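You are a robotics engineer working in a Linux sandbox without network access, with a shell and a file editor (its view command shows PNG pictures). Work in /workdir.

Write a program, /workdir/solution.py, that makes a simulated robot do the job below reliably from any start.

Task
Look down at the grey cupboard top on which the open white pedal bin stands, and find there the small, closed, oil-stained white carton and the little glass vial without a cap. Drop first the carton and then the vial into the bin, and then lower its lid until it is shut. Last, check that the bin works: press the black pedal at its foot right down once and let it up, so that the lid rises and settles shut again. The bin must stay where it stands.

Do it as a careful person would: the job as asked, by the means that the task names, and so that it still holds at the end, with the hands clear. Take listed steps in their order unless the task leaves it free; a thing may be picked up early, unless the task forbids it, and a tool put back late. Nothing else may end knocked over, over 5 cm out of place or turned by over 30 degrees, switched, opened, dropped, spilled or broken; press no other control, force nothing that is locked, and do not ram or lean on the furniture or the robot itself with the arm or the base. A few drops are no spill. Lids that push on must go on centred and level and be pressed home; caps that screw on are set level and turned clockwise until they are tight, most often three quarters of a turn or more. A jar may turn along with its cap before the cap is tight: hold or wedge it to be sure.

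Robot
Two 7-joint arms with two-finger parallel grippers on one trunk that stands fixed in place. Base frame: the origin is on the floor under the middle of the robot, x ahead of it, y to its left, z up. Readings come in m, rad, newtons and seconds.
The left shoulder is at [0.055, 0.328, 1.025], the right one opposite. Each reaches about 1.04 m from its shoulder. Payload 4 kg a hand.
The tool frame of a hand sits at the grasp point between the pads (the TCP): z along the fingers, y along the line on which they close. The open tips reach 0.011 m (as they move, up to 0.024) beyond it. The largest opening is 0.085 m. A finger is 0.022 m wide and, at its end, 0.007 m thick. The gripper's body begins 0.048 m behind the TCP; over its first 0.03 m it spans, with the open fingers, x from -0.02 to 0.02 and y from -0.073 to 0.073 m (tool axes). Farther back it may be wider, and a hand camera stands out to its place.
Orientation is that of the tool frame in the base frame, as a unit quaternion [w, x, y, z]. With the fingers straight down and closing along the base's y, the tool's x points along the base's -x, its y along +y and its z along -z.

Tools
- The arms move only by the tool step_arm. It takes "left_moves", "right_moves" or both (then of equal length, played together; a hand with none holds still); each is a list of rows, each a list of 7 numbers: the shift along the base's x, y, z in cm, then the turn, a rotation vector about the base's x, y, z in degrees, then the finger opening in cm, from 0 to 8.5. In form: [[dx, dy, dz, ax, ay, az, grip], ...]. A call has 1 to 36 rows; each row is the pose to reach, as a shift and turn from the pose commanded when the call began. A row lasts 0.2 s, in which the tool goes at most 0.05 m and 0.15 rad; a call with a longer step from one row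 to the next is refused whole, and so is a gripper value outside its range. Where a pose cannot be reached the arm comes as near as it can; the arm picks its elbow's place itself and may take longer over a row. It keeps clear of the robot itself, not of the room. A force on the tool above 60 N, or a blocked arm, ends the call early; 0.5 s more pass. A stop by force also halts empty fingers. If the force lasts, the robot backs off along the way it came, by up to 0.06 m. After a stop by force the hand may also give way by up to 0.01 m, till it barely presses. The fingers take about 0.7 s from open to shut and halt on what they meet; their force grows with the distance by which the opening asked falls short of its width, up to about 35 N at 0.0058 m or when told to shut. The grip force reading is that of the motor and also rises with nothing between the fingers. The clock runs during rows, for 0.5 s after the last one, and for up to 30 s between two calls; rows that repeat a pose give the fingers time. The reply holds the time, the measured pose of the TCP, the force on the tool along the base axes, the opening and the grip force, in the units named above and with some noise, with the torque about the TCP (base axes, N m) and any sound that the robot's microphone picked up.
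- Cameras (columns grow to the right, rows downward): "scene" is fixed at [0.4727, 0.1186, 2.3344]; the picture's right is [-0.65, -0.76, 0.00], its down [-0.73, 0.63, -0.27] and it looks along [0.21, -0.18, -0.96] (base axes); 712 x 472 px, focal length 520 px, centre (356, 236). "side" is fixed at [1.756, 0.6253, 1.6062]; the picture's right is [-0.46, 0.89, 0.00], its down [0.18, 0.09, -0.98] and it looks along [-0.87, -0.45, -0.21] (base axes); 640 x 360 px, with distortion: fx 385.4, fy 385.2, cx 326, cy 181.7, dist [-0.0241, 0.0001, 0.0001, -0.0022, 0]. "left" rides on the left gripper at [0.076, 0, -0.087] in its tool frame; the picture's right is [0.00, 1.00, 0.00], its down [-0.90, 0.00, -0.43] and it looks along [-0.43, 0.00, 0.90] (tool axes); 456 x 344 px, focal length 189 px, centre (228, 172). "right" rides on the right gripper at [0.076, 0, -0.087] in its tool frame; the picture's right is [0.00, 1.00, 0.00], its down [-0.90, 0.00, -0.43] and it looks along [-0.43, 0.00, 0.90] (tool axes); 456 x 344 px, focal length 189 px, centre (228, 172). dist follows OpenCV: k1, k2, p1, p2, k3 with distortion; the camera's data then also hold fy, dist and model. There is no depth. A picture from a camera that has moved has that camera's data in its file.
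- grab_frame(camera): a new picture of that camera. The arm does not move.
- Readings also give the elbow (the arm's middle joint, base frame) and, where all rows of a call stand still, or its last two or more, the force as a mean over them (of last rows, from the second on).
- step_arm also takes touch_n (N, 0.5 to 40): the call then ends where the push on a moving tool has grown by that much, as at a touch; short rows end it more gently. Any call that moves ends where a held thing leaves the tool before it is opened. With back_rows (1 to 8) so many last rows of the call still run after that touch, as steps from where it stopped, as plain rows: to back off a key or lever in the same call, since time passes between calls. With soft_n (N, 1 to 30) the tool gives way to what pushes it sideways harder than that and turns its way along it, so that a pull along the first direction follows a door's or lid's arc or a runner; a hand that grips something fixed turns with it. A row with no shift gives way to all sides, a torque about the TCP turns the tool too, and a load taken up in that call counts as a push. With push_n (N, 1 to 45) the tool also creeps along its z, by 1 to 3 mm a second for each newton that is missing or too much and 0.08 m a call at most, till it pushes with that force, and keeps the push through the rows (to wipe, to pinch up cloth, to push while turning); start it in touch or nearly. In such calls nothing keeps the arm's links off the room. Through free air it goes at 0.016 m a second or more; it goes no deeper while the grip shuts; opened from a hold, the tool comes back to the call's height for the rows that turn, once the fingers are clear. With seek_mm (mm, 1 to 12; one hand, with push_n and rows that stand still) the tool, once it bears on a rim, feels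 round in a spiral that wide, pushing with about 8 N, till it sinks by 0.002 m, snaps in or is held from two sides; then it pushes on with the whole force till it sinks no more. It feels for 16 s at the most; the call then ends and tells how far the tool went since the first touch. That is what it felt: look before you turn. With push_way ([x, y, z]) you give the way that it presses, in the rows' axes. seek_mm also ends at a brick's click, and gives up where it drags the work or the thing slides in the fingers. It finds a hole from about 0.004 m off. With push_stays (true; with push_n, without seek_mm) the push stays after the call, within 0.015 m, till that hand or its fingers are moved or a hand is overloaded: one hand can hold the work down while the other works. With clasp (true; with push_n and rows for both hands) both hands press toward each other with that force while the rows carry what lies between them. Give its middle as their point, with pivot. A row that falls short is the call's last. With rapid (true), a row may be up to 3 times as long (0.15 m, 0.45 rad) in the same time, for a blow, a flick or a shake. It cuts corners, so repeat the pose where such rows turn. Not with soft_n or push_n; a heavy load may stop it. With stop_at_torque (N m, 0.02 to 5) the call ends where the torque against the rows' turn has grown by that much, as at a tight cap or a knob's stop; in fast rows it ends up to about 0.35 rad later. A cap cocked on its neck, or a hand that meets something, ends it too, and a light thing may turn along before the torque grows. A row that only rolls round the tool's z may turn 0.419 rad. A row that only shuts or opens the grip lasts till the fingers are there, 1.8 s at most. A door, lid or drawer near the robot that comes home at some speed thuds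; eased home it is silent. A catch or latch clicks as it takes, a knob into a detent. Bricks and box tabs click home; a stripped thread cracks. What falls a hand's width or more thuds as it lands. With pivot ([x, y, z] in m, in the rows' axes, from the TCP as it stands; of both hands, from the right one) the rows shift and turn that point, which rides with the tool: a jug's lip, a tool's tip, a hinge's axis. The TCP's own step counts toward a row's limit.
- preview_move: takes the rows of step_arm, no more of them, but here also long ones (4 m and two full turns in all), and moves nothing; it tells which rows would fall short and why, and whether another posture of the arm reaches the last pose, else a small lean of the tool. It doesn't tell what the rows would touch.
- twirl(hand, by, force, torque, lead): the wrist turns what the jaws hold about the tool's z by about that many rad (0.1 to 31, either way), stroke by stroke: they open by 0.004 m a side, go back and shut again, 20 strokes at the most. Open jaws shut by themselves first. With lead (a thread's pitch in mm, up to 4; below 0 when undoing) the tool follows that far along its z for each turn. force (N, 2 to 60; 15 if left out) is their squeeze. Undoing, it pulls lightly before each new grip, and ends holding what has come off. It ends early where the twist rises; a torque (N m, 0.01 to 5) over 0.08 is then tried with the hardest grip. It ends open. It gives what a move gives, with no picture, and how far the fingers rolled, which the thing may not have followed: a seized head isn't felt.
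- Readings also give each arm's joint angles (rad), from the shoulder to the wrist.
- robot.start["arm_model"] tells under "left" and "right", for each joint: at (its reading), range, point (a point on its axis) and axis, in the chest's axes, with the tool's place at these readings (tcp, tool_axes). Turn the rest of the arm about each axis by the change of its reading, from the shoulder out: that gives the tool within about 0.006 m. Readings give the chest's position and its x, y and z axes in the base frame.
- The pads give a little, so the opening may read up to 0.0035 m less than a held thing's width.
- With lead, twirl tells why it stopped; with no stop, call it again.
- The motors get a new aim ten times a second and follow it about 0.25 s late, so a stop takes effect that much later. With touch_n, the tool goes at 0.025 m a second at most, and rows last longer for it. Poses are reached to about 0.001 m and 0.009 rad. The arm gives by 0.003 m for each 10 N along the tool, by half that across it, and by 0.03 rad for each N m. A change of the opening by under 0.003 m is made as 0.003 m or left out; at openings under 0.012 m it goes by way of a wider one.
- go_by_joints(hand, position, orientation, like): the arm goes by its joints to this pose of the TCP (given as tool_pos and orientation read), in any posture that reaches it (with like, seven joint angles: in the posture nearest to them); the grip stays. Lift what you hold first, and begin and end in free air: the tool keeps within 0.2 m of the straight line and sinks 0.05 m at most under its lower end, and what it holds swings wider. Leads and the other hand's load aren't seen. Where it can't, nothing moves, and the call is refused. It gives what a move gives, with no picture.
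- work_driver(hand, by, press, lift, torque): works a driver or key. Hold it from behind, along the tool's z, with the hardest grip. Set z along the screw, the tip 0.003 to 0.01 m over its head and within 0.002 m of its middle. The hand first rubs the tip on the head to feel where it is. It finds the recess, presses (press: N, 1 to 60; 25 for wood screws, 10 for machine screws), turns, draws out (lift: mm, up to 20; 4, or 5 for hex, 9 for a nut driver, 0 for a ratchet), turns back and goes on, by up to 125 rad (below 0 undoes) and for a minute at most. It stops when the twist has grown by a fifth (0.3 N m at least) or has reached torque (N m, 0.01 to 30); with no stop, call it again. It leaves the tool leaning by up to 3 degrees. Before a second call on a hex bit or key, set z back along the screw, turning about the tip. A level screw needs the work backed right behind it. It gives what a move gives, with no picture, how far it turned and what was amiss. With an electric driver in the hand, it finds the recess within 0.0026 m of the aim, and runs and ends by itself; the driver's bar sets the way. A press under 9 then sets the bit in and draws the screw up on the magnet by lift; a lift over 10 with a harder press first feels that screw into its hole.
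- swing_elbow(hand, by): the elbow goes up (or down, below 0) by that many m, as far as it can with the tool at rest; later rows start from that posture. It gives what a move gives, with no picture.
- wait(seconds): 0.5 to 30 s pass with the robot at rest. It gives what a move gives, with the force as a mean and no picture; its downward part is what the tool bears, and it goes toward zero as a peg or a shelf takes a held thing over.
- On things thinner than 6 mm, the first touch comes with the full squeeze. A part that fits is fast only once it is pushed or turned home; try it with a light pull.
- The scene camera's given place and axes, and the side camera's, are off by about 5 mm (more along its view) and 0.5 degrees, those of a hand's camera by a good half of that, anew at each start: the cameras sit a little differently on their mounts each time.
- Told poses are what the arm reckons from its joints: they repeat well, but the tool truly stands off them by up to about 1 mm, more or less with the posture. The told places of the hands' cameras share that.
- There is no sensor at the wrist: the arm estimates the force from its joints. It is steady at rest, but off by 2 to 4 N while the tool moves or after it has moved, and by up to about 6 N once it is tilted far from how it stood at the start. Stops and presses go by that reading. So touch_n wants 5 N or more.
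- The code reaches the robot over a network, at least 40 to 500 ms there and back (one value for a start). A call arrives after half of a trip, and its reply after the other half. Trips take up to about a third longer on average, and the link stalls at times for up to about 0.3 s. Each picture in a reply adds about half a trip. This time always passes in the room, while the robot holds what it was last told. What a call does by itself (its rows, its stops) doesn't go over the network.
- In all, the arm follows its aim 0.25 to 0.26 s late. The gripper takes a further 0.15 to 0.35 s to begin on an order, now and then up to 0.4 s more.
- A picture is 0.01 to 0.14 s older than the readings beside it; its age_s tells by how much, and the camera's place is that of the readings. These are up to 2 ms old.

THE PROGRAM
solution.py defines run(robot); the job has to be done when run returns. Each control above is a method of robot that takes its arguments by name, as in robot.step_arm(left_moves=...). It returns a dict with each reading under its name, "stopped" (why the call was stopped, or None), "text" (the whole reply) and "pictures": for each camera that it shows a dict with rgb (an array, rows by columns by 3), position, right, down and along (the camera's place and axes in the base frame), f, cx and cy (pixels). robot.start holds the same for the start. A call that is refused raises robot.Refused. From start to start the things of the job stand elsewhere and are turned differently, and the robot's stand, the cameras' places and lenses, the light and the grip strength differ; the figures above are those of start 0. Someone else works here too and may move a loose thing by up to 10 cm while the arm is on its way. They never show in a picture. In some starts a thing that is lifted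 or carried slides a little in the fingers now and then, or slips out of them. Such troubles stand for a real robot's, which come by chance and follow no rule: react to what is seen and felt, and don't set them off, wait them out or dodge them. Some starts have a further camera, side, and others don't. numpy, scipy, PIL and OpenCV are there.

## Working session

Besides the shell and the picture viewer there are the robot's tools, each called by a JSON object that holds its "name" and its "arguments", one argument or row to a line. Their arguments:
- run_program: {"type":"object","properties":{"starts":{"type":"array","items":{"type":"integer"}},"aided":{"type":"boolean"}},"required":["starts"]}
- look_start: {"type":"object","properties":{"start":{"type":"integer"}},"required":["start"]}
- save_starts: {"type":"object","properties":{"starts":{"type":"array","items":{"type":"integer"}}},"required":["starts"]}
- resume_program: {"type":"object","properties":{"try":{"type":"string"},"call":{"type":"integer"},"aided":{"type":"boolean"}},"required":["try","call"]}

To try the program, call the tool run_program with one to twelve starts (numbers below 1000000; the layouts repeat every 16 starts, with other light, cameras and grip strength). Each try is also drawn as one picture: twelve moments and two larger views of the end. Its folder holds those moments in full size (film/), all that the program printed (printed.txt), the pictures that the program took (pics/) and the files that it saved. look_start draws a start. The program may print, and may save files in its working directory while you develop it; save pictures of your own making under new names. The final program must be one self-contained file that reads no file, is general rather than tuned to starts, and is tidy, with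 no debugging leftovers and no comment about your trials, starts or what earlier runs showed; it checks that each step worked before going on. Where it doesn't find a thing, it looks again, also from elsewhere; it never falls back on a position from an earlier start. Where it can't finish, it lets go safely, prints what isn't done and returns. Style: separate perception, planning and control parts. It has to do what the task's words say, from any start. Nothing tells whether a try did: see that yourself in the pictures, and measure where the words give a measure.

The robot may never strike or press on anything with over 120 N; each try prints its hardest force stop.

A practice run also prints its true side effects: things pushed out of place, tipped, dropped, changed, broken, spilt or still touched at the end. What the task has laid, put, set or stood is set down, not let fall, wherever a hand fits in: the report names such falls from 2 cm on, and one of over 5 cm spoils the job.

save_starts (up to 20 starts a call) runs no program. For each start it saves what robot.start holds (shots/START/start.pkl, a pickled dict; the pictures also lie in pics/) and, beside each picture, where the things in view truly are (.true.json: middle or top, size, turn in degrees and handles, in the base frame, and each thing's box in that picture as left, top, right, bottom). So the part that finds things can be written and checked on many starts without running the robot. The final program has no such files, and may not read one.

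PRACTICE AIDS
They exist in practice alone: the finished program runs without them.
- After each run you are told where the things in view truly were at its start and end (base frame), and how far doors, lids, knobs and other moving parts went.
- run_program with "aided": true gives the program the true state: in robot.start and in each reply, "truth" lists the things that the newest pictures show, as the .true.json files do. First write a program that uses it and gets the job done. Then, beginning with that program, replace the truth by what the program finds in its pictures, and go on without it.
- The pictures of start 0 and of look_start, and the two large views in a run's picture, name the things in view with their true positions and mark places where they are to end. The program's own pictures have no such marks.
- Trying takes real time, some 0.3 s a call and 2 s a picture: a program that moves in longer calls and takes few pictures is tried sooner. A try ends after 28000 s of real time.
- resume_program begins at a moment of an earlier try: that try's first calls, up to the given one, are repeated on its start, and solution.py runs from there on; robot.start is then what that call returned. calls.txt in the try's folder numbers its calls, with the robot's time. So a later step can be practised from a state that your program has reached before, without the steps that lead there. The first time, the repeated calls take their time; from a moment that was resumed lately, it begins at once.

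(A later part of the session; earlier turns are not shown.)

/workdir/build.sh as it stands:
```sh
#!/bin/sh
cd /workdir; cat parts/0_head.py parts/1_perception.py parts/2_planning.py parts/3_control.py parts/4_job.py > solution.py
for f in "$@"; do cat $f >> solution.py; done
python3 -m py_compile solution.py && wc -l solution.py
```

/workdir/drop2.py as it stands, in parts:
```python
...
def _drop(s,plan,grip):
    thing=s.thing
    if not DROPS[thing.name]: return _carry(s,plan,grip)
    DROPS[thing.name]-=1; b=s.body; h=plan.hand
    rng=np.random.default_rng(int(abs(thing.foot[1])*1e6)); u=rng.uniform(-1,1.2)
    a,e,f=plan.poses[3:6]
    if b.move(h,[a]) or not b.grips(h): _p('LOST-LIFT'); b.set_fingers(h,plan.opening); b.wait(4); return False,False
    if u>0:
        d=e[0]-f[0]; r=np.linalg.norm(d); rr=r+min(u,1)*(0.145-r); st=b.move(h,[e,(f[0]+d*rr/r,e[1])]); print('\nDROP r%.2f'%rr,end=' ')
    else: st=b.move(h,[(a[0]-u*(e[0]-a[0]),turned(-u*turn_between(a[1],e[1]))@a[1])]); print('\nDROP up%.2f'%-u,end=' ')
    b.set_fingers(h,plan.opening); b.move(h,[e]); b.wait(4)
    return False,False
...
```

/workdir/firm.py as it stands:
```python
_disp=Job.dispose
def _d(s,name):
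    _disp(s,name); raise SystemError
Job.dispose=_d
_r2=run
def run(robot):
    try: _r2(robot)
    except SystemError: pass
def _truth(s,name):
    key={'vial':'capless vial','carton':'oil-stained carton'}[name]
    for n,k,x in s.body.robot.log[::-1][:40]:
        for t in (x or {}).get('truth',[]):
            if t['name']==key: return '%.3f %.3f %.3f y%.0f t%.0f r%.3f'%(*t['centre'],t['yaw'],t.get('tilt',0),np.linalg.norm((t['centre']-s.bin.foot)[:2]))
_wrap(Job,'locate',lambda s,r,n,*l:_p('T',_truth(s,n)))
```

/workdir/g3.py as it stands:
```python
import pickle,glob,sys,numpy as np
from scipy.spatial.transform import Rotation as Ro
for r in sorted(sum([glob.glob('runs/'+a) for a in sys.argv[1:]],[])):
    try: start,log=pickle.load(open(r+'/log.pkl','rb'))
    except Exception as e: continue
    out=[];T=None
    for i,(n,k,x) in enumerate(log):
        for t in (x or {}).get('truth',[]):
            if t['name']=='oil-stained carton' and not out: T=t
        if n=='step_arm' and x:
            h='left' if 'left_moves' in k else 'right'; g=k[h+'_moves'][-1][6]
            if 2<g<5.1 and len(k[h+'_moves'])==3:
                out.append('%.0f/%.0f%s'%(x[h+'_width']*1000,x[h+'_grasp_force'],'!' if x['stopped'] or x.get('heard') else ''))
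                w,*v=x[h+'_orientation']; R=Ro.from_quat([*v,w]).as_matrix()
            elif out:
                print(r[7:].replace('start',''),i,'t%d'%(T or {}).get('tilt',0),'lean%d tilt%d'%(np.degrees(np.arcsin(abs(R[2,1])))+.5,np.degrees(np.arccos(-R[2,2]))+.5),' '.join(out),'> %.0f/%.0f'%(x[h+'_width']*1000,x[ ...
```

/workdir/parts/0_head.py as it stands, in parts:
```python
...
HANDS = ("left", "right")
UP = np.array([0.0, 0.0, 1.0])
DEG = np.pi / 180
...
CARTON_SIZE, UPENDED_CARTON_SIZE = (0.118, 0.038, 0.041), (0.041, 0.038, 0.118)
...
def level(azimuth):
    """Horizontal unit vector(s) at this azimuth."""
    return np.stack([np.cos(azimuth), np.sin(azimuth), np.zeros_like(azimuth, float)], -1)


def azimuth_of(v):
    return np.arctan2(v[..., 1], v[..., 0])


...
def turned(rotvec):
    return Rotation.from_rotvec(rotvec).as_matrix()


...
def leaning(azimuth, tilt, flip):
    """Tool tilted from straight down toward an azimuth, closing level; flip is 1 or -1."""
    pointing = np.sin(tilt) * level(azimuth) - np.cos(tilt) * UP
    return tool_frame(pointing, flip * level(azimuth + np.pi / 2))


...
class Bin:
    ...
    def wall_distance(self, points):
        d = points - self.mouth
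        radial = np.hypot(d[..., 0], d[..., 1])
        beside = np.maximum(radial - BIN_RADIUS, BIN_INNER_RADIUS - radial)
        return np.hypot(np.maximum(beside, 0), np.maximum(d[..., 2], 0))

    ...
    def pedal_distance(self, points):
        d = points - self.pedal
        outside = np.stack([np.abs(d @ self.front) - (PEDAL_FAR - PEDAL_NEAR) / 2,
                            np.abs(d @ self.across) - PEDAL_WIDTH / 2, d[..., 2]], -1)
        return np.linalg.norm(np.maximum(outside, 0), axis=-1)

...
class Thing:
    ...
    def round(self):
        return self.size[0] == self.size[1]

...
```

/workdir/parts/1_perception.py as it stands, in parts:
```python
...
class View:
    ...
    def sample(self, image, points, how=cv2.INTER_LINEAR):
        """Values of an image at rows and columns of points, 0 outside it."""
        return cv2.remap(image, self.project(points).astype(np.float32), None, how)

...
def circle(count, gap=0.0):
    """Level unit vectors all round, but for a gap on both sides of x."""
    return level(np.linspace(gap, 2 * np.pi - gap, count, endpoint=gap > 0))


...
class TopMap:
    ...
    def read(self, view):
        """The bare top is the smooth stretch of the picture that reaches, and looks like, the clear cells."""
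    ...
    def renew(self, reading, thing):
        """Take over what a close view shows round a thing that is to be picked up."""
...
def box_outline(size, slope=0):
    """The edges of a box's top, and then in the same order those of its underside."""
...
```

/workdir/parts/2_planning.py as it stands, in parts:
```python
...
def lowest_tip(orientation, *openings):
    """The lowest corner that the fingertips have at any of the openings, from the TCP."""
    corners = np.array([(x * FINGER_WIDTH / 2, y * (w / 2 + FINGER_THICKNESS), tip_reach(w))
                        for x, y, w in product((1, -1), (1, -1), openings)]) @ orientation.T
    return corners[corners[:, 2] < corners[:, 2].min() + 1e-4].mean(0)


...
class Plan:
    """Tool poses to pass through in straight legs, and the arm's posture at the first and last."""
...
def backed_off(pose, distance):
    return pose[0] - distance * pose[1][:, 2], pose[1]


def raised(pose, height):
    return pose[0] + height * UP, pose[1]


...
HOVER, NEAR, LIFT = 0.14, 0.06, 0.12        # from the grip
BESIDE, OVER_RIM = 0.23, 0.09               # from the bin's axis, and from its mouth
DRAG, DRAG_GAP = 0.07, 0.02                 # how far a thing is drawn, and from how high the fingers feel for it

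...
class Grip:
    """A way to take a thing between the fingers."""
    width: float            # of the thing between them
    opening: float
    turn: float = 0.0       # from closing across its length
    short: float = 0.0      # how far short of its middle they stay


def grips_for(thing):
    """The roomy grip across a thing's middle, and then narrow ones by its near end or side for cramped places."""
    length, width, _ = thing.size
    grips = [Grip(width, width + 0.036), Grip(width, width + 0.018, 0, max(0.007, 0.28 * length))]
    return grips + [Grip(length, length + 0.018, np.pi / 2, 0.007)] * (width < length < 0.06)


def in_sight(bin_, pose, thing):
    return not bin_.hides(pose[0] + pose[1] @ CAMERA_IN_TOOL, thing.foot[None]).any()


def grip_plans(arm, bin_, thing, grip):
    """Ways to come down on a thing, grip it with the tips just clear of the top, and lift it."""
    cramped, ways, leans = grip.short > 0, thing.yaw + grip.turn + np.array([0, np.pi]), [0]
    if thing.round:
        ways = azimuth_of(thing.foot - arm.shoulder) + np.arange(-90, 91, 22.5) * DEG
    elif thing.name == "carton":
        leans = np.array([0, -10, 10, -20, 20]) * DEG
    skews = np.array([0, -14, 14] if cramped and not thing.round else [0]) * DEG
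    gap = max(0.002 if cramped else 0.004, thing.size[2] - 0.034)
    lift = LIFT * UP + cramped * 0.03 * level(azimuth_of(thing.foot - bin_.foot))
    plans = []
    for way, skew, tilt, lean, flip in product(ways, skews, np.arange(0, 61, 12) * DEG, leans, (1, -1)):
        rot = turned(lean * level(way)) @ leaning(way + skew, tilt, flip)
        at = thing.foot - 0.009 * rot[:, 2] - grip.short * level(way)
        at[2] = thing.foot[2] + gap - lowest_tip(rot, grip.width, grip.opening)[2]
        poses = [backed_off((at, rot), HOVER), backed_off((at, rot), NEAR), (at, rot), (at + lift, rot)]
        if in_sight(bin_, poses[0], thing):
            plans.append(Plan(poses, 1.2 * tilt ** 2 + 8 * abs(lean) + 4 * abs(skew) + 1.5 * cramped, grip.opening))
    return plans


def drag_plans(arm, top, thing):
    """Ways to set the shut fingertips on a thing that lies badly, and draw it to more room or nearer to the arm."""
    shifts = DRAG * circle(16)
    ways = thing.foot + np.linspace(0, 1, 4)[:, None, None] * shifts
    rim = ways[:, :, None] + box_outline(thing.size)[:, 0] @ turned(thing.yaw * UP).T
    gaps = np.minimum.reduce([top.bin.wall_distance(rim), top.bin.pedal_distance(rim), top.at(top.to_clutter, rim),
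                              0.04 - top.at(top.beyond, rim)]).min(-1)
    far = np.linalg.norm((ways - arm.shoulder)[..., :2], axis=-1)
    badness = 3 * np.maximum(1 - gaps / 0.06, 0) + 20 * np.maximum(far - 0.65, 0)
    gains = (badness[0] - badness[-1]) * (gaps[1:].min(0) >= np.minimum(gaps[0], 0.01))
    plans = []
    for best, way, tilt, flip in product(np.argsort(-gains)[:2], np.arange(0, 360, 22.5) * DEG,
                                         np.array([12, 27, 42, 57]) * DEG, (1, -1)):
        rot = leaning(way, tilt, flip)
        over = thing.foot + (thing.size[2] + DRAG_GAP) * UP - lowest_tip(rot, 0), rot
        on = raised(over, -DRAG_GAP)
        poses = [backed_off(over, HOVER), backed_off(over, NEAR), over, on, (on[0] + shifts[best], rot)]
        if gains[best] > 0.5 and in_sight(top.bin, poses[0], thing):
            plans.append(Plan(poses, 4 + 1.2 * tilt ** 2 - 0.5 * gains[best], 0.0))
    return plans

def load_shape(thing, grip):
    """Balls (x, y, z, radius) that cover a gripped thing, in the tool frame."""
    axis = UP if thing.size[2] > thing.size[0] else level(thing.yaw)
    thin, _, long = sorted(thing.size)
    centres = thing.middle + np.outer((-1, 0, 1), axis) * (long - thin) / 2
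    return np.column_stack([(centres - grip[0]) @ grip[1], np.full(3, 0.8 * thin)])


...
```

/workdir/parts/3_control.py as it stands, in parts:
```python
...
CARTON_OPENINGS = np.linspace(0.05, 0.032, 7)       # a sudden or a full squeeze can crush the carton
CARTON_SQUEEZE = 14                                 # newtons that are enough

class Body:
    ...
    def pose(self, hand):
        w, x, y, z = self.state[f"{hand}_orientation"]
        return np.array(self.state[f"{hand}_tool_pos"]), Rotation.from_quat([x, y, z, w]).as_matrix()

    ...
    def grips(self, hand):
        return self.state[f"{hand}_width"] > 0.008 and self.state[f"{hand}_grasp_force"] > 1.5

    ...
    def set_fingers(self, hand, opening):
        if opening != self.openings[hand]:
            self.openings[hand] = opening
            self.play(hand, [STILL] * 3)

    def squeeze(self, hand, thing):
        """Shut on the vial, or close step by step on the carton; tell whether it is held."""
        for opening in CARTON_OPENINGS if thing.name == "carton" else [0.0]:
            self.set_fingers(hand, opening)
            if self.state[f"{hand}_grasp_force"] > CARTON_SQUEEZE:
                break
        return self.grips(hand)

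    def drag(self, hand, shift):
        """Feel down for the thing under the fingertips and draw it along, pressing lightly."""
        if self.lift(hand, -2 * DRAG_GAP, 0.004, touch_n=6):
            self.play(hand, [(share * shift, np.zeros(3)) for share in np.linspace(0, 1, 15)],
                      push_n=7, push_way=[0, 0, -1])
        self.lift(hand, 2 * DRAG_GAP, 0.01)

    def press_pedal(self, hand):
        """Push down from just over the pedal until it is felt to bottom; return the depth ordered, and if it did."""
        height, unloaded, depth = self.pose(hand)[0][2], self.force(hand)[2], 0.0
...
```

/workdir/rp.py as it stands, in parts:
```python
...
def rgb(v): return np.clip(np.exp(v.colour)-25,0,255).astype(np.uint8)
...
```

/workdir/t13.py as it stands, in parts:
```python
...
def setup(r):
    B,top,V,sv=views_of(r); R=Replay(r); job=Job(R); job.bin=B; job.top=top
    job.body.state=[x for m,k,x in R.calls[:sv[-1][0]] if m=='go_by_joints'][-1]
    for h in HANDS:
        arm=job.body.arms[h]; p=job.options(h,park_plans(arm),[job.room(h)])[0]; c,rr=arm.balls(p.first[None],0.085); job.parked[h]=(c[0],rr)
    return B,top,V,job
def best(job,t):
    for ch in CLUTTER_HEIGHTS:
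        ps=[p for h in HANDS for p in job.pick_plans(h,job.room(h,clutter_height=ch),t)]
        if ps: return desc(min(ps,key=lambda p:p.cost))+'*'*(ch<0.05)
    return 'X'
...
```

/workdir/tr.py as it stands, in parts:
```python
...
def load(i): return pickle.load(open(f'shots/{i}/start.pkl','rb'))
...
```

{"name": "run_program", "arguments": {
  "starts": [107],
  "aided": true
}}

```text
start 107: the program ran to its end; ended at 413 s after 149 calls; force stops 0; side effects: none; picture: runs/024_start107/film.png
truly, at the start (base frame, m): oil-stained carton middle [0.877, -0.13, 0.88], turned 27.0 degrees; capless vial middle [0.506, -0.472, 0.877], turned 175.0 degrees; pedal bin lid middle [0.703, -0.526, 1.334], turned to 94.0 degrees (shut 0.0, open 94.0); pedal middle [0.703, -0.228, 0.899], turned to -0.0 degrees (shut 0.0, open 6.0); pedal bin middle [0.703, -0.378, 1.032], turned 180.0 degrees
truly, at the end (base frame, m): oil-stained carton middle [0.806, -0.166, 0.919], turned -173.0 degrees; capless vial middle [0.506, -0.472, 0.877], turned 175.0 degrees; pedal bin lid middle [0.703, -0.526, 1.334], turned to 94.0 degrees (shut 0.0, open 94.0); pedal middle [0.703, -0.228, 0.899], turned to -0.0 degrees (shut 0.0, open 6.0)
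truly, parts that move: pedal bin lid turns from 0 (shut) to 94 (open) degrees: 94 at the start, 94 to 94 on the way, 94 at the end; pedal turns from 0 (shut) to 6 (open) degrees: -0 at the start, -0 to -0 on the way, -0 at the end; carton lid turns from 0 (shut) to 165 (open) degrees: -0 at the start, -0 to -0 on the way, -0 at the end; rear dust flap turns from 0 (shut) to 150 (open) degrees: -0 at the start, -0 to 0.1 on the way, 0.1 at the end; sample box lid turns from 0 (shut) to 115 (open) degrees: -0 at the start, -0 to -0 on the way, -0 at the end
bin 0.705 -0.379 0.861 90.0; #30 carton 0.876 -0.128 116 0.82(6); T 0.877 -0.130 0.880 y27 t0 r0.302; #33 c r 4.1 o0 t42 l0; near 0.80 0.84 ; [39 row 8 (right hand): the force on the tool changed ] DRAG180 30N; #46 carton 0.806 -0.128 117 0.82(2); T 0.806 -0.130 0.880 y27 t0 r0.268; #49 c r 5.2 o74 t31 l20; near 0.80 0.73 ; grip 15N; [59 row 2 (right hand): the held thing left the tool; ] LOST False; #70 carton 0.816 -0.126 117 0.77(2); T 0.813 -0.126 0.880 y26 t0 r0.275; #76 c r 5.7 o74 t31 l20; near 0.79 0.73 ; grip 15N; [87 thud] LOST False; #97 carton 0.790 -0.138 121 0.64(2); T 0.791 -0.137 0.879 y-150 t90 r0.257; #103 c r 4.5 o74 t23 l20; near 0.61 0.58 ; grip 20N; [113 row 22 (right hand): the held thing left the tool thud] LOST False; #146 carton 0.807 -0.166 7 ALT 0.48(9); T 0.806 -0.166 0.919 y-173 t90 r0.235; Stopped, as there is no free way to the carton. Not done: drop the carton into it, drop the vial into it, lower its lid, check its pedal, clear the hands.
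```

```bash
cd /workdir && python3 g3.py '024_*'; python3 - <<'EOF'
import pickle,numpy as np
s,log=pickle.load(open('/workdir/runs/024_start107/log.pkl','rb'))
for i in list(range(36,43))+list(range(85,89))+list(range(111,114)):
    n,k,x=log[i]; print(i+1,n,len(k.get('right_moves',[])),np.round(x['right_tool_pos'],4) if 'right_tool_pos' in x else '',np.round(x.get('right_contact_force',0),1),x.get('right_width'),x.get('right_grasp_force'),(x.get('stopped') or '')[:150])
EOF
```

```text
4_107 58 t0 lean20 tilt31 50/0 47/0 45/3 45/15 > 40/2
4_107 85 t0 lean20 tilt31 50/0 47/0 46/4 46/15 > 41/2
4_107 111 t90 lean20 tilt23 50/0 49/5 49/20 > 49/20
37 step_arm 3 [ 0.8302 -0.1297  0.9919] [2.7 0.6 1.9] 0.0 29.9 
38 step_arm 4 [ 0.8674 -0.1298  0.9465] [0.7 1.1 1.1] 0.0 29.7 
39 step_arm 10 [ 0.8679 -0.1301  0.9271] [ 1.7 -0.1  2. ] 0.0 26.4 stopped in row 8 (right hand): the force on the tool changed by as much as was asked; the commanded pose now lies on the row's line, as far along as t
40 step_arm 15 [ 0.7998 -0.1293  0.9268] [3.4 0.5 7.4] 0.0 27.0 
41 step_arm 4 [ 0.7978 -0.1294  0.9606] [2.8 0.1 0.1] 0.0 29.6 
42 step_arm 5 [ 0.7738 -0.1286  1.0514] [1.9 0.8 0.8] 0.0 29.8 
43 grab_frame 0  0 None None 
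86 step_arm 5 [ 0.8113 -0.1241  1.0188] [ 1.4 -0.8  2. ] 0.0409 1.5 
87 step_arm 3 [ 0.8113 -0.124   1.0187] [ 1.4 -0.8  1.9] 0.0749 0.0 
88 step_arm 2 [ 0.8112 -0.1241  1.019 ] [ 0.7 -0.8  1.1] 0.0749 0.1 
89 wait 0 [ 0.8112 -0.1241  1.0188] [ 0.7 -0.8  1.1] 0.0749 0.0 
112 step_arm 6 [ 0.7863 -0.1379  1.0188] [ 2.  -0.2  0.4] 0.0492 19.7 
113 step_arm 22 [ 0.7904 -0.1368  1.2959] [3.  0.1 2.1] 0.0429 0.1 stopped in row 22 (right hand): the held thing left the tool; the commanded pose is now the measured one
114 step_arm 3 [ 0.7904 -0.1369  1.2961] [2.8 0.6 2.1] 0.0749 0.1 
```

```bash
cd /workdir && python3 - <<'EOF'
p='parts/2_planning.py'; s=open(p).read()
def rep(a,b):
    global s
    assert s.count(a)==1,(s.count(a),a); s=s.replace(a,b)
rep(s[s.index('def grip_plans('):s.index('def load_shape(')],'''def grip_plans(arm, bin_, thing, grip):
    """Ways to come down on a thing, grip it with the tips just clear of the top, and lift it."""
    cramped, ways, skews, leans = grip.short > 0, thing.yaw / DEG + grip.turn + np.array([0, 180]), [0], [0]
    if thing.round:
        ways = azimuth_of(thing.foot - arm.shoulder) / DEG + np.arange(-90, 91, 22.5)
    elif thing.name == "carton":
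        leans = [0, -10, 10, -20, 20]
    elif cramped:
        skews = [0, -14, 14]
    gap = max(0.002 if cramped else 0.004, thing.size[2] - 0.034)
    lift = LIFT * UP + cramped * 0.03 * level(azimuth_of(thing.foot - bin_.foot))
    plans = []
    for way, skew, tilt, lean in np.array(list(product(ways, skews, range(0, 61, 12), leans))) * DEG:
        for flip in (1, -1):
            rot = turned(lean * level(way)) @ leaning(way + skew, tilt, flip)
            at = thing.foot - 0.009 * rot[:, 2] - grip.short * level(way)
            at[2] = thing.foot[2] + gap - lowest_tip(rot, grip.width, grip.opening)[2]
            poses = [backed_off((at, rot), HOVER), backed_off((at, rot), NEAR), (at, rot), (at + lift, rot)]
            if in_sight(bin_, poses[0], thing):
                cost = 1.2 * tilt ** 2 + 15 * abs(lean) + 4 * abs(skew) + 1.5 * cramped
                plans.append(Plan(poses, cost, grip.opening))
    return plans


def good_drags(arm, top, thing):
    """The two shifts that best bring a thing to more room or nearer to the arm, each with its gain."""
    shifts = np.vstack([length * circle(16) for length in (0.07, 0.14, 0.21)])
    places = thing.foot + np.linspace(0, 1, 8)[:, None, None] * shifts
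    rim = places[:, :, None] + box_outline(thing.size)[:, 0] @ turned(thing.yaw * UP).T
    gaps = np.minimum.reduce([top.bin.wall_distance(rim), top.bin.pedal_distance(rim),
                              top.at(top.to_clutter, rim), 0.04 - top.at(top.beyond, rim)]).min(-1)
    far = np.linalg.norm((places - arm.shoulder)[..., :2], axis=-1)
    badness = 3 * np.maximum(1 - gaps / 0.06, 0) + 20 * np.maximum(far - 0.63, 0)
    free = gaps[1:].min(0) >= np.minimum(gaps[0], 0.015)
    gains = free * (badness[0] - badness[-1] - 4 * np.linalg.norm(shifts, axis=1))
    return [(shifts[best], gains[best]) for best in np.argsort(-gains)[:2] if gains[best] > 0.2]


def drag_plans(arm, top, thing):
    """Ways to set the shut fingertips on a thing that lies badly, and draw it to a better place."""
    plans = []
    for (shift, gain), way, tilt, flip in product(good_drags(arm, top, thing), np.arange(0, 360, 22.5) * DEG,
                                                  np.array([12, 27, 42, 57]) * DEG, (1, -1)):
        rot = leaning(way, tilt, flip)
        over = thing.foot + (thing.size[2] + DRAG_GAP) * UP - lowest_tip(rot, 0), rot
        on = raised(over, -DRAG_GAP)
        poses = [backed_off(over, HOVER), backed_off(over, NEAR), over, on, (on[0] + shift, rot)]
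        if in_sight(top.bin, poses[0], thing):
            plans.append(Plan(poses, 4 + 1.2 * tilt ** 2 - 0.5 * gain, 0.0))
    return plans


''')
rep("turn: float = 0.0       # from closing across its length","turn: float = 0.0       # degrees from closing across its length")
rep("np.pi / 2, 0.007)]","90, 0.007)]")
rep("DRAG, DRAG_GAP = 0.07, 0.02                 # how far a thing is drawn, and from how high the fingers feel for it","DRAG_GAP = 0.02                             # from how high the fingers feel for a thing that they are to drag")
open(p,'w').write(s)
p='parts/3_control.py'; s=open(p).read()
rep('''        """Shut on the vial, or close step by step on the carton; tell whether it is held."""
''','''        """Shut on the vial, or close step by step on the carton; tell whether it is held.

        Leaning jaws close through all the steps, as the carton turns between them once it is lifted.
        """
        jaws_level = abs(self.pose(hand)[1][2, 1]) < 0.05
''')
rep('if self.state[f"{hand}_grasp_force"] > CARTON_SQUEEZE','if jaws_level and self.state[f"{hand}_grasp_force"] > CARTON_SQUEEZE')
rep('CARTON_SQUEEZE = 14','CARTON_SQUEEZE = 18')
rep('np.linspace(0, 1, 15)','np.linspace(0, 1, 30)')
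open(p,'w').write(s)
p='drop2.py'; s=open(p).read()
rep("u=rng.uniform(-1,1.2)","u=rng.uniform(*RANGE)")
rep(s[:s.index('\n')],"DROPS={'carton':2,'vial':0}; RANGE=(0.5,1.1)")
open(p,'w').write(s)
EOF
./build.sh tail.py firm.py
```

```text
1644 solution.py
```

{"name": "run_program", "arguments": {
  "starts": [107,123],
  "aided": true
}}

```text
start 107: the program ran to its end; ended at 179 s after 72 calls; force stops 0; side effects: none; picture: runs/025_start107/film.png
truly, at the start (base frame, m): oil-stained carton middle [0.877, -0.13, 0.88], turned 27.0 degrees; capless vial middle [0.506, -0.472, 0.877], turned 175.0 degrees; pedal bin lid middle [0.703, -0.526, 1.334], turned to 94.0 degrees (shut 0.0, open 94.0); pedal middle [0.703, -0.228, 0.899], turned to -0.0 degrees (shut 0.0, open 6.0); pedal bin middle [0.703, -0.378, 1.032], turned 180.0 degrees
truly, at the end (base frame, m): oil-stained carton middle [0.719, -0.426, 0.903], turned 178.0 degrees; bin top [0.703, -0.378, 0.884], turned -180.0 degrees; capless vial middle [0.506, -0.472, 0.877], turned 175.0 degrees; pedal bin lid middle [0.703, -0.526, 1.334], turned to 94.0 degrees (shut 0.0, open 94.0); pedal middle [0.703, -0.228, 0.899], turned to -0.0 degrees (shut 0.0, open 6.0); pedal bin middle [0.703, -0.378, 1.032], turned -180.0 degrees; carton lid middle [0.698, -0.428, 0.903], turned to 0.7 degrees (shut 0.0, open 165.0)
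truly, parts that move: pedal bin lid turns from 0 (shut) to 94 (open) degrees: 94 at the start, 94 to 94 on the way, 94 at the end; pedal turns from 0 (shut) to 6 (open) degrees: -0 at the start, -0 to -0 on the way, -0 at the end; carton lid turns from 0 (shut) to 165 (open) degrees: -0 at the start, -0 to 0.7 on the way, 0.7 at the end; rear dust flap turns from 0 (shut) to 150 (open) degrees: -0 at the start, -0 to -0 on the way, 0 at the end
bin 0.705 -0.379 0.861 89.4; #30 carton 0.877 -0.128 117 0.83(6); T 0.877 -0.130 0.880 y27 t0 r0.302; #33 c r 4.2 o0 t42 l0; near 0.81 0.84 ; [39 row 8 (right hand): the force on the tool changed ] DRAG180 30N; #46 carton 0.807 -0.127 117 0.81(2); T 0.807 -0.129 0.880 y27 t0 r0.270; #49 c r 7.8 o74 t31 l20; near 0.80 0.73 ; grip 35N; [66 thud]

start 123: the program ran to its end; ended at 169 s after 71 calls; force stops 0; side effects: none; picture: runs/025_start123/film.png
truly, at the start (base frame, m): oil-stained carton middle [0.877, -0.13, 0.88], turned 27.0 degrees; capless vial middle [0.506, -0.472, 0.877], turned 175.0 degrees; pedal bin lid middle [0.703, -0.526, 1.334], turned to 94.0 degrees (shut 0.0, open 94.0); pedal middle [0.703, -0.228, 0.899], turned to -0.0 degrees (shut 0.0, open 6.0); pedal bin middle [0.703, -0.378, 1.032], turned 180.0 degrees
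truly, at the end (base frame, m): oil-stained carton middle [0.651, -0.368, 0.906], turned -101.0 degrees; bin top [0.703, -0.378, 0.884], turned 180.0 degrees; capless vial middle [0.506, -0.472, 0.877], turned 175.0 degrees; pedal bin lid middle [0.703, -0.526, 1.334], turned to 94.0 degrees (shut 0.0, open 94.0); pedal middle [0.703, -0.228, 0.899], turned to -0.0 degrees (shut 0.0, open 6.0); pedal bin middle [0.703, -0.378, 1.032], turned 180.0 degrees; carton lid middle [0.651, -0.368, 0.885], turned to -0.0 degrees (shut 0.0, open 165.0)
truly, parts that move: pedal bin lid turns from 0 (shut) to 94 (open) degrees: 94 at the start, 94 to 94 on the way, 94 at the end; pedal turns from 0 (shut) to 6 (open) degrees: -0 at the start, -0 to -0 on the way, -0 at the end; carton lid turns from 0 (shut) to 165 (open) degrees: -0 at the start, -0 to 0.7 on the way, -0 at the end; rear dust flap turns from 0 (shut) to 150 (open) degrees: -0 at the start, -0 to 0.6 on the way, 0.6 at the end
bin 0.706 -0.378 0.859 90.0; #29 carton 0.879 -0.130 117 0.82(6); T 0.877 -0.130 0.880 y27 t0 r0.301; #32 c r 4.2 o0 t42 l0; near 0.76 0.82 ; [38 row 7 (right hand): the force on the tool changed ] DRAG180 34N; #45 carton 0.807 -0.130 117 0.80(2); T 0.806 -0.130 0.880 y27 t0 r0.267; #48 c r 7.7 o74 t31 l20; near 0.75 0.67 ; [57 row 1 (right hand): the held thing left the tool; ] grip 36N; [65 thud]
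```

```bash
cd /workdir && cat > t28.py <<'EOF'
import sys; sys.argv=['','-']
exec(open('t13.py').read())
B,top,V,job=setup('025_start107')
t=Thing('carton',np.array([0.877,-0.128,B.foot[2]]),117*DEG,CARTON_SIZE); v=[o[2] for o in V if o[1] in HANDS][0]; top.renew(top.read(v),t)
sc=[o[2] for o in V if o[1]=='scene'][0]
im=sc.sample(rgb(sc),top.cells).copy(); m=im.copy(); m[top.to_clutter==0]=(255,0,0); m[(top.beyond>0)]//=2
f=lambda a:a[::-1,::-1]
from PIL import Image
Image.fromarray(np.hstack([f(im),f(m)])[100:420]).save('v/b.png')
print([(s.round(2),round(g,1)) for s,g in good_drags(job.body.arms['right'],top,t)])
for x,y in ((0.807,-0.128),(0.74,-0.12),(0.70,-0.10),(0.66,-0.10),(0.78,-0.19)):
    print(x,y,best(job,replace(t,foot=np.array([x,y,B.foot[2]]))))
EOF
python3 t28.py
```

```text
[(array([-0.07,  0.  ,  0.  ]), np.float64(1.1)), (array([-0.06, -0.03,  0.  ]), np.float64(0.9))]
0.807 -0.128 7.8,o74,t31,l20
0.74 -0.12 4.9,o74,t26,l10
0.7 -0.1 4.0,o0,t27,l0,d0
0.66 -0.1 1.9,o74,t12,l0
0.78 -0.19 4.3,o0,t42,l0,d68
```

View /workdir/v/b.png

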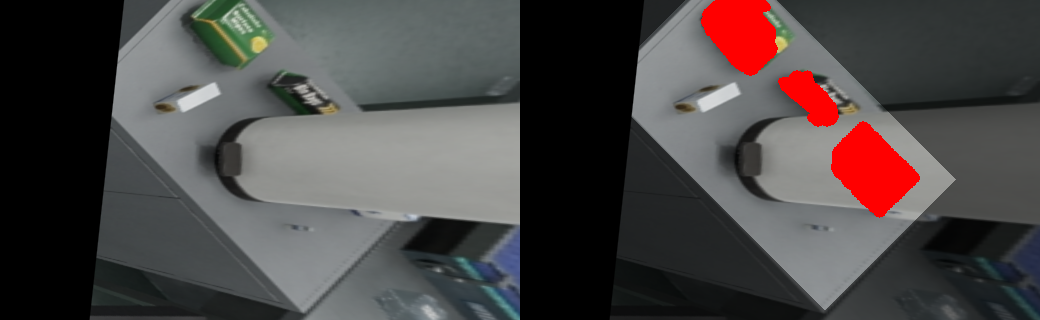

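```bash
cd /workdir && python3 g3.py '025_*' | grep lean2; python3 - <<'EOF'
import pickle,glob,numpy as np
S=[]
for f in sorted(glob.glob('runs/*/log.pkl')):
    try: s,log=pickle.load(open(f,'rb'))
    except Exception: continue
    mx=max([x.get(h+'_grasp_force',0) for n,k,x in log if x for h in ('left','right')]+[0]); S.append(mx)
    for i,(n,k,x) in enumerate(log):
        if x and 'crack' in str(x.get('heard')):
            h='left' if 'left_moves' in k else 'right'
            print(f[5:-8],i,'cmd',k[h+'_moves'][-1][6],'w',x[h+'_width'],'F',x[h+'_grasp_force'],'prev',log[i-1][2].get(h+'_width'),log[i-1][2].get(h+'_grasp_force'),'max',mx)
print(np.percentile(S,[0,10,25,50,75,90,100]))
EOF
grep -l crack runs/*/printed.txt runs/*/calls.txt | head
```

```text
5_107 61 t0 lean20 tilt31 50/0 47/0 46/3 45/14 45/21 45/35 44/35 > 40/33
5_123 60 t0 lean20 tilt31 50/0 47/0 44/2 43/18! 42/21 41/38 41/36 > 37/28
023_start96 93 cmd 3.5000000000000004 w 0.042 F 33.7 prev 0.0431 22.6 max 39.0
[ 7.6  11.58 20.85 26.7  33.2  37.06 43.2 ]
runs/008_start4/printed.txt
runs/009_start4/printed.txt
runs/011_start4/printed.txt
runs/023_start96/printed.txt
```

```bash
cd /workdir && python3 - <<'EOF'
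p='parts/3_control.py'; s=open(p).read()
def rep(a,b):
    global s
    assert s.count(a)==1,(s.count(a),a); s=s.replace(a,b)
rep(s[s.index('    def squeeze('):s.index('    def drag(')],'''    def squeeze(self, hand, thing):
        """Shut on the vial, or close step by step on the carton; tell whether it is held.

        Leaning jaws first take the carton by its edges: they ease it off the top, so that it can turn flat to them.
        """
        if thing.name == "vial":
            self.set_fingers(hand, 0.0)
            return self.grips(hand)
        for opening in CARTON_OPENINGS:
            if self.state[f"{hand}_grasp_force"] > CARTON_SQUEEZE:
                if abs(self.pose(hand)[1][2, 1]) < 0.05:
                    break
                self.lift(hand, 0.006, 0.002)
            self.set_fingers(hand, opening)
        return self.grips(hand)

''')
rep('CARTON_SQUEEZE = 18','CARTON_SQUEEZE = 13')
open(p,'w').write(s)
EOF
./build.sh tail.py firm.py
```

```text
1648 solution.py
```

{"name": "run_program", "arguments": {
  "starts": [107,123,139,155],
  "aided": true
}}

```text
start 107: the program ran to its end; ended at 181 s after 74 calls; force stops 0; side effects: none; picture: runs/026_start107/film.png
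truly, at the start (base frame, m): oil-stained carton middle [0.877, -0.13, 0.88], turned 27.0 degrees; capless vial middle [0.506, -0.472, 0.877], turned 175.0 degrees; pedal bin lid middle [0.703, -0.526, 1.334], turned to 94.0 degrees (shut 0.0, open 94.0); pedal middle [0.703, -0.228, 0.899], turned to -0.0 degrees (shut 0.0, open 6.0); pedal bin middle [0.703, -0.378, 1.032], turned 180.0 degrees
truly, at the end (base frame, m): oil-stained carton middle [0.704, -0.427, 0.903], turned 140.0 degrees; bin top [0.703, -0.378, 0.884], turned -180.0 degrees; capless vial middle [0.506, -0.472, 0.877], turned 175.0 degrees; pedal bin lid middle [0.703, -0.526, 1.334], turned to 94.0 degrees (shut 0.0, open 94.0); pedal middle [0.703, -0.228, 0.899], turned to -0.0 degrees (shut 0.0, open 6.0); pedal bin middle [0.703, -0.378, 1.032], turned -180.0 degrees; carton lid middle [0.682, -0.429, 0.903], turned to 0.1 degrees (shut 0.0, open 165.0)
truly, parts that move: pedal bin lid turns from 0 (shut) to 94 (open) degrees: 94 at the start, 94 to 94 on the way, 94 at the end; pedal turns from 0 (shut) to 6 (open) degrees: -0 at the start, -0 to -0 on the way, -0 at the end; carton lid turns from 0 (shut) to 165 (open) degrees: -0 at the start, -0 to 0.1 on the way, 0.1 at the end; rear dust flap turns from 0 (shut) to 150 (open) degrees: -0 at the start, -0 to -0 on the way, 0 at the end
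bin 0.705 -0.379 0.861 90.3; #30 carton 0.876 -0.128 117 0.82(6); T 0.877 -0.130 0.880 y27 t0 r0.302; #33 c r 4.2 o0 t42 l0; near 0.81 0.84 ; [39 row 8 (right hand): the force on the tool changed ] DRAG180 30N; #46 carton 0.804 -0.129 117 0.82(2); T 0.805 -0.131 0.880 y27 t0 r0.267; #49 c r 7.6 o74 t31 l20; near 0.80 0.74 ; grip 33N; [68 thud]

start 123: the program ran to its end; ended at 170 s after 72 calls; force stops 0; side effects: none; picture: runs/026_start123/film.png
truly, at the start (base frame, m): oil-stained carton middle [0.877, -0.13, 0.88], turned 27.0 degrees; capless vial middle [0.506, -0.472, 0.877], turned 175.0 degrees; pedal bin lid middle [0.703, -0.526, 1.334], turned to 94.0 degrees (shut 0.0, open 94.0); pedal middle [0.703, -0.228, 0.899], turned to -0.0 degrees (shut 0.0, open 6.0); pedal bin middle [0.703, -0.378, 1.032], turned 180.0 degrees
truly, at the end (base frame, m): oil-stained carton middle [0.652, -0.379, 0.906], turned -96.0 degrees; bin top [0.703, -0.378, 0.884], turned 180.0 degrees; capless vial middle [0.506, -0.472, 0.877], turned 175.0 degrees; pedal bin lid middle [0.703, -0.526, 1.334], turned to 94.0 degrees (shut 0.0, open 94.0); pedal middle [0.703, -0.228, 0.899], turned to -0.0 degrees (shut 0.0, open 6.0); pedal bin middle [0.703, -0.378, 1.032], turned 180.0 degrees; carton lid middle [0.652, -0.379, 0.885], turned to -0.0 degrees (shut 0.0, open 165.0)
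truly, parts that move: pedal bin lid turns from 0 (shut) to 94 (open) degrees: 94 at the start, 94 to 94 on the way, 94 at the end; pedal turns from 0 (shut) to 6 (open) degrees: -0 at the start, -0 to -0 on the way, -0 at the end; carton lid turns from 0 (shut) to 165 (open) degrees: -0 at the start, -0 to -0 on the way, -0 at the end; rear dust flap turns from 0 (shut) to 150 (open) degrees: -0 at the start, -0 to 1 on the way, 1 at the end
bin 0.706 -0.378 0.859 90.2; #29 carton 0.879 -0.130 117 0.81(6); T 0.877 -0.130 0.880 y27 t0 r0.301; #32 c r 4.2 o0 t42 l0; near 0.77 0.79 ; [38 row 8 (right hand): the force on the tool changed ] DRAG180 34N; #45 carton 0.806 -0.129 116 0.79(2); T 0.806 -0.130 0.880 y27 t0 r0.267; #48 c r 7.7 o74 t31 l20; near 0.75 0.68 ; [58 row 3 (right hand): the held thing left the tool; ] grip 24N; [66 thud]

start 139: the program ran to its end; ended at 173 s after 72 calls; force stops 0; side effects: none; picture: runs/026_start139/film.png
truly, at the start (base frame, m): oil-stained carton middle [0.877, -0.13, 0.88], turned 27.0 degrees; capless vial middle [0.506, -0.472, 0.877], turned 175.0 degrees; pedal bin lid middle [0.703, -0.526, 1.334], turned to 94.0 degrees (shut 0.0, open 94.0); pedal middle [0.703, -0.228, 0.899], turned to -0.0 degrees (shut 0.0, open 6.0); pedal bin middle [0.703, -0.378, 1.032], turned 180.0 degrees
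truly, at the end (base frame, m): oil-stained carton middle [0.653, -0.372, 0.906], turned -102.0 degrees; bin top [0.703, -0.378, 0.884], turned 180.0 degrees; capless vial middle [0.506, -0.472, 0.877], turned 175.0 degrees; pedal bin lid middle [0.703, -0.526, 1.334], turned to 94.0 degrees (shut 0.0, open 94.0); pedal middle [0.703, -0.228, 0.899], turned to -0.0 degrees (shut 0.0, open 6.0); pedal bin middle [0.703, -0.378, 1.032], turned 180.0 degrees; carton lid middle [0.653, -0.372, 0.885], turned to -0.0 degrees (shut 0.0, open 165.0)
truly, parts that move: pedal bin lid turns from 0 (shut) to 94 (open) degrees: 94 at the start, 94 to 94 on the way, 94 at the end; pedal turns from 0 (shut) to 6 (open) degrees: -0 at the start, -0 to -0 on the way, -0 at the end; carton lid turns from 0 (shut) to 165 (open) degrees: -0 at the start, -0 to -0 on the way, -0 at the end; rear dust flap turns from 0 (shut) to 150 (open) degrees: -0 at the start, -0 to 1.1 on the way, 1.1 at the end
bin 0.704 -0.380 0.862 89.9; #30 carton 0.878 -0.128 117 0.81(6); T 0.877 -0.130 0.880 y27 t0 r0.304; #33 c r 4.2 o0 t42 l0; near 0.78 0.81 ; [39 row 9 (right hand): the force on the tool changed ] DRAG-158 23N; #46 carton 0.812 -0.156 117 0.84(2); T 0.811 -0.158 0.880 y27 t0 r0.246; #49 c r 7.4 o74 t31 l20; near 0.77 0.72 ; [57 row 3 (right hand): the held thing left the tool; ] [58 row 3 (right hand): the held thing left the tool; ] grip 21N; [66 thud]

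start 155: the program ran to its end; ended at 268 s after 101 calls; force stops 0; side effects: none; picture: runs/026_start155/film.png
truly, at the start (base frame, m): oil-stained carton middle [0.877, -0.13, 0.88], turned 27.0 degrees; capless vial middle [0.506, -0.472, 0.877], turned 175.0 degrees; pedal bin lid middle [0.703, -0.526, 1.334], turned to 94.0 degrees (shut 0.0, open 94.0); pedal middle [0.703, -0.228, 0.899], turned to -0.0 degrees (shut 0.0, open 6.0); pedal bin middle [0.703, -0.378, 1.032], turned 180.0 degrees
truly, at the end (base frame, m): oil-stained carton middle [0.752, -0.393, 0.903], turned -74.0 degrees; bin top [0.703, -0.378, 0.884], turned -180.0 degrees; capless vial middle [0.506, -0.472, 0.877], turned 175.0 degrees; pedal bin lid middle [0.703, -0.526, 1.334], turned to 94.0 degrees (shut 0.0, open 94.0); pedal middle [0.703, -0.228, 0.899], turned to -0.0 degrees (shut 0.0, open 6.0); pedal bin middle [0.703, -0.378, 1.032], turned -180.0 degrees; carton lid middle [0.75, -0.414, 0.903], turned to -0.0 degrees (shut 0.0, open 165.0)
truly, parts that move: pedal bin lid turns from 0 (shut) to 94 (open) degrees: 94 at the start, 94 to 94 on the way, 94 at the end; pedal turns from 0 (shut) to 6 (open) degrees: -0 at the start, -0 to -0 on the way, -0 at the end; carton lid turns from 0 (shut) to 165 (open) degrees: -0 at the start, -0 to -0 on the way, -0 at the end
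bin 0.705 -0.379 0.860 90.5; #30 carton 0.879 -0.127 117 0.79(6); T 0.877 -0.130 0.880 y27 t0 r0.303; #33 c r 4.2 o0 t42 l0; near 0.78 0.82 ; [39 row 7 (right hand): the force on the tool changed ] DRAG-158 30N; #46 carton 0.814 -0.155 117 0.83(2); T 0.812 -0.157 0.880 y27 t0 r0.246; #55 c l 7.4 o0 t57 l0; near 0.72 0.78 ; [61 row 8 (left hand): the force on the tool changed  ] DRAG135 22N; #68 carton 0.764 -0.106 117 0.73(2); T 0.763 -0.106 0.880 y27 t0 r0.279; #76 c r 6.9 o74 t23 l20; near 0.70 0.74 ; grip 36N; [96 thud]
```

```bash
cd /workdir && python3 g3.py '026_*' | grep lean2
```

```text
6_107 63 t0 lean20 tilt31 50/0 47/0 46/4 46/16 42/5 42/12 42/20 41/20 40/33 > 40/33
6_123 61 t0 lean20 tilt31 50/0 47/0 47/1 45/17 39/0! 38/0 37/10 37/24 > 37/26
6_139 61 t0 lean20 tilt31 50/0 47/0 44/0! 40/0! 37/2 37/9 37/21 > 37/20
6_155 91 t0 lean20 tilt23 50/0 47/0 46/4 45/16 45/0 44/23 42/18 42/24 42/24 41/36 > 41/36
```

```bash
cd /workdir && sed -i "1s/.*/DROPS={'carton':3,'vial':0}; RANGE=(0.7,1.1)/" drop2.py && ./build.sh tail.py drop2.py
```

```text
1670 solution.py
```

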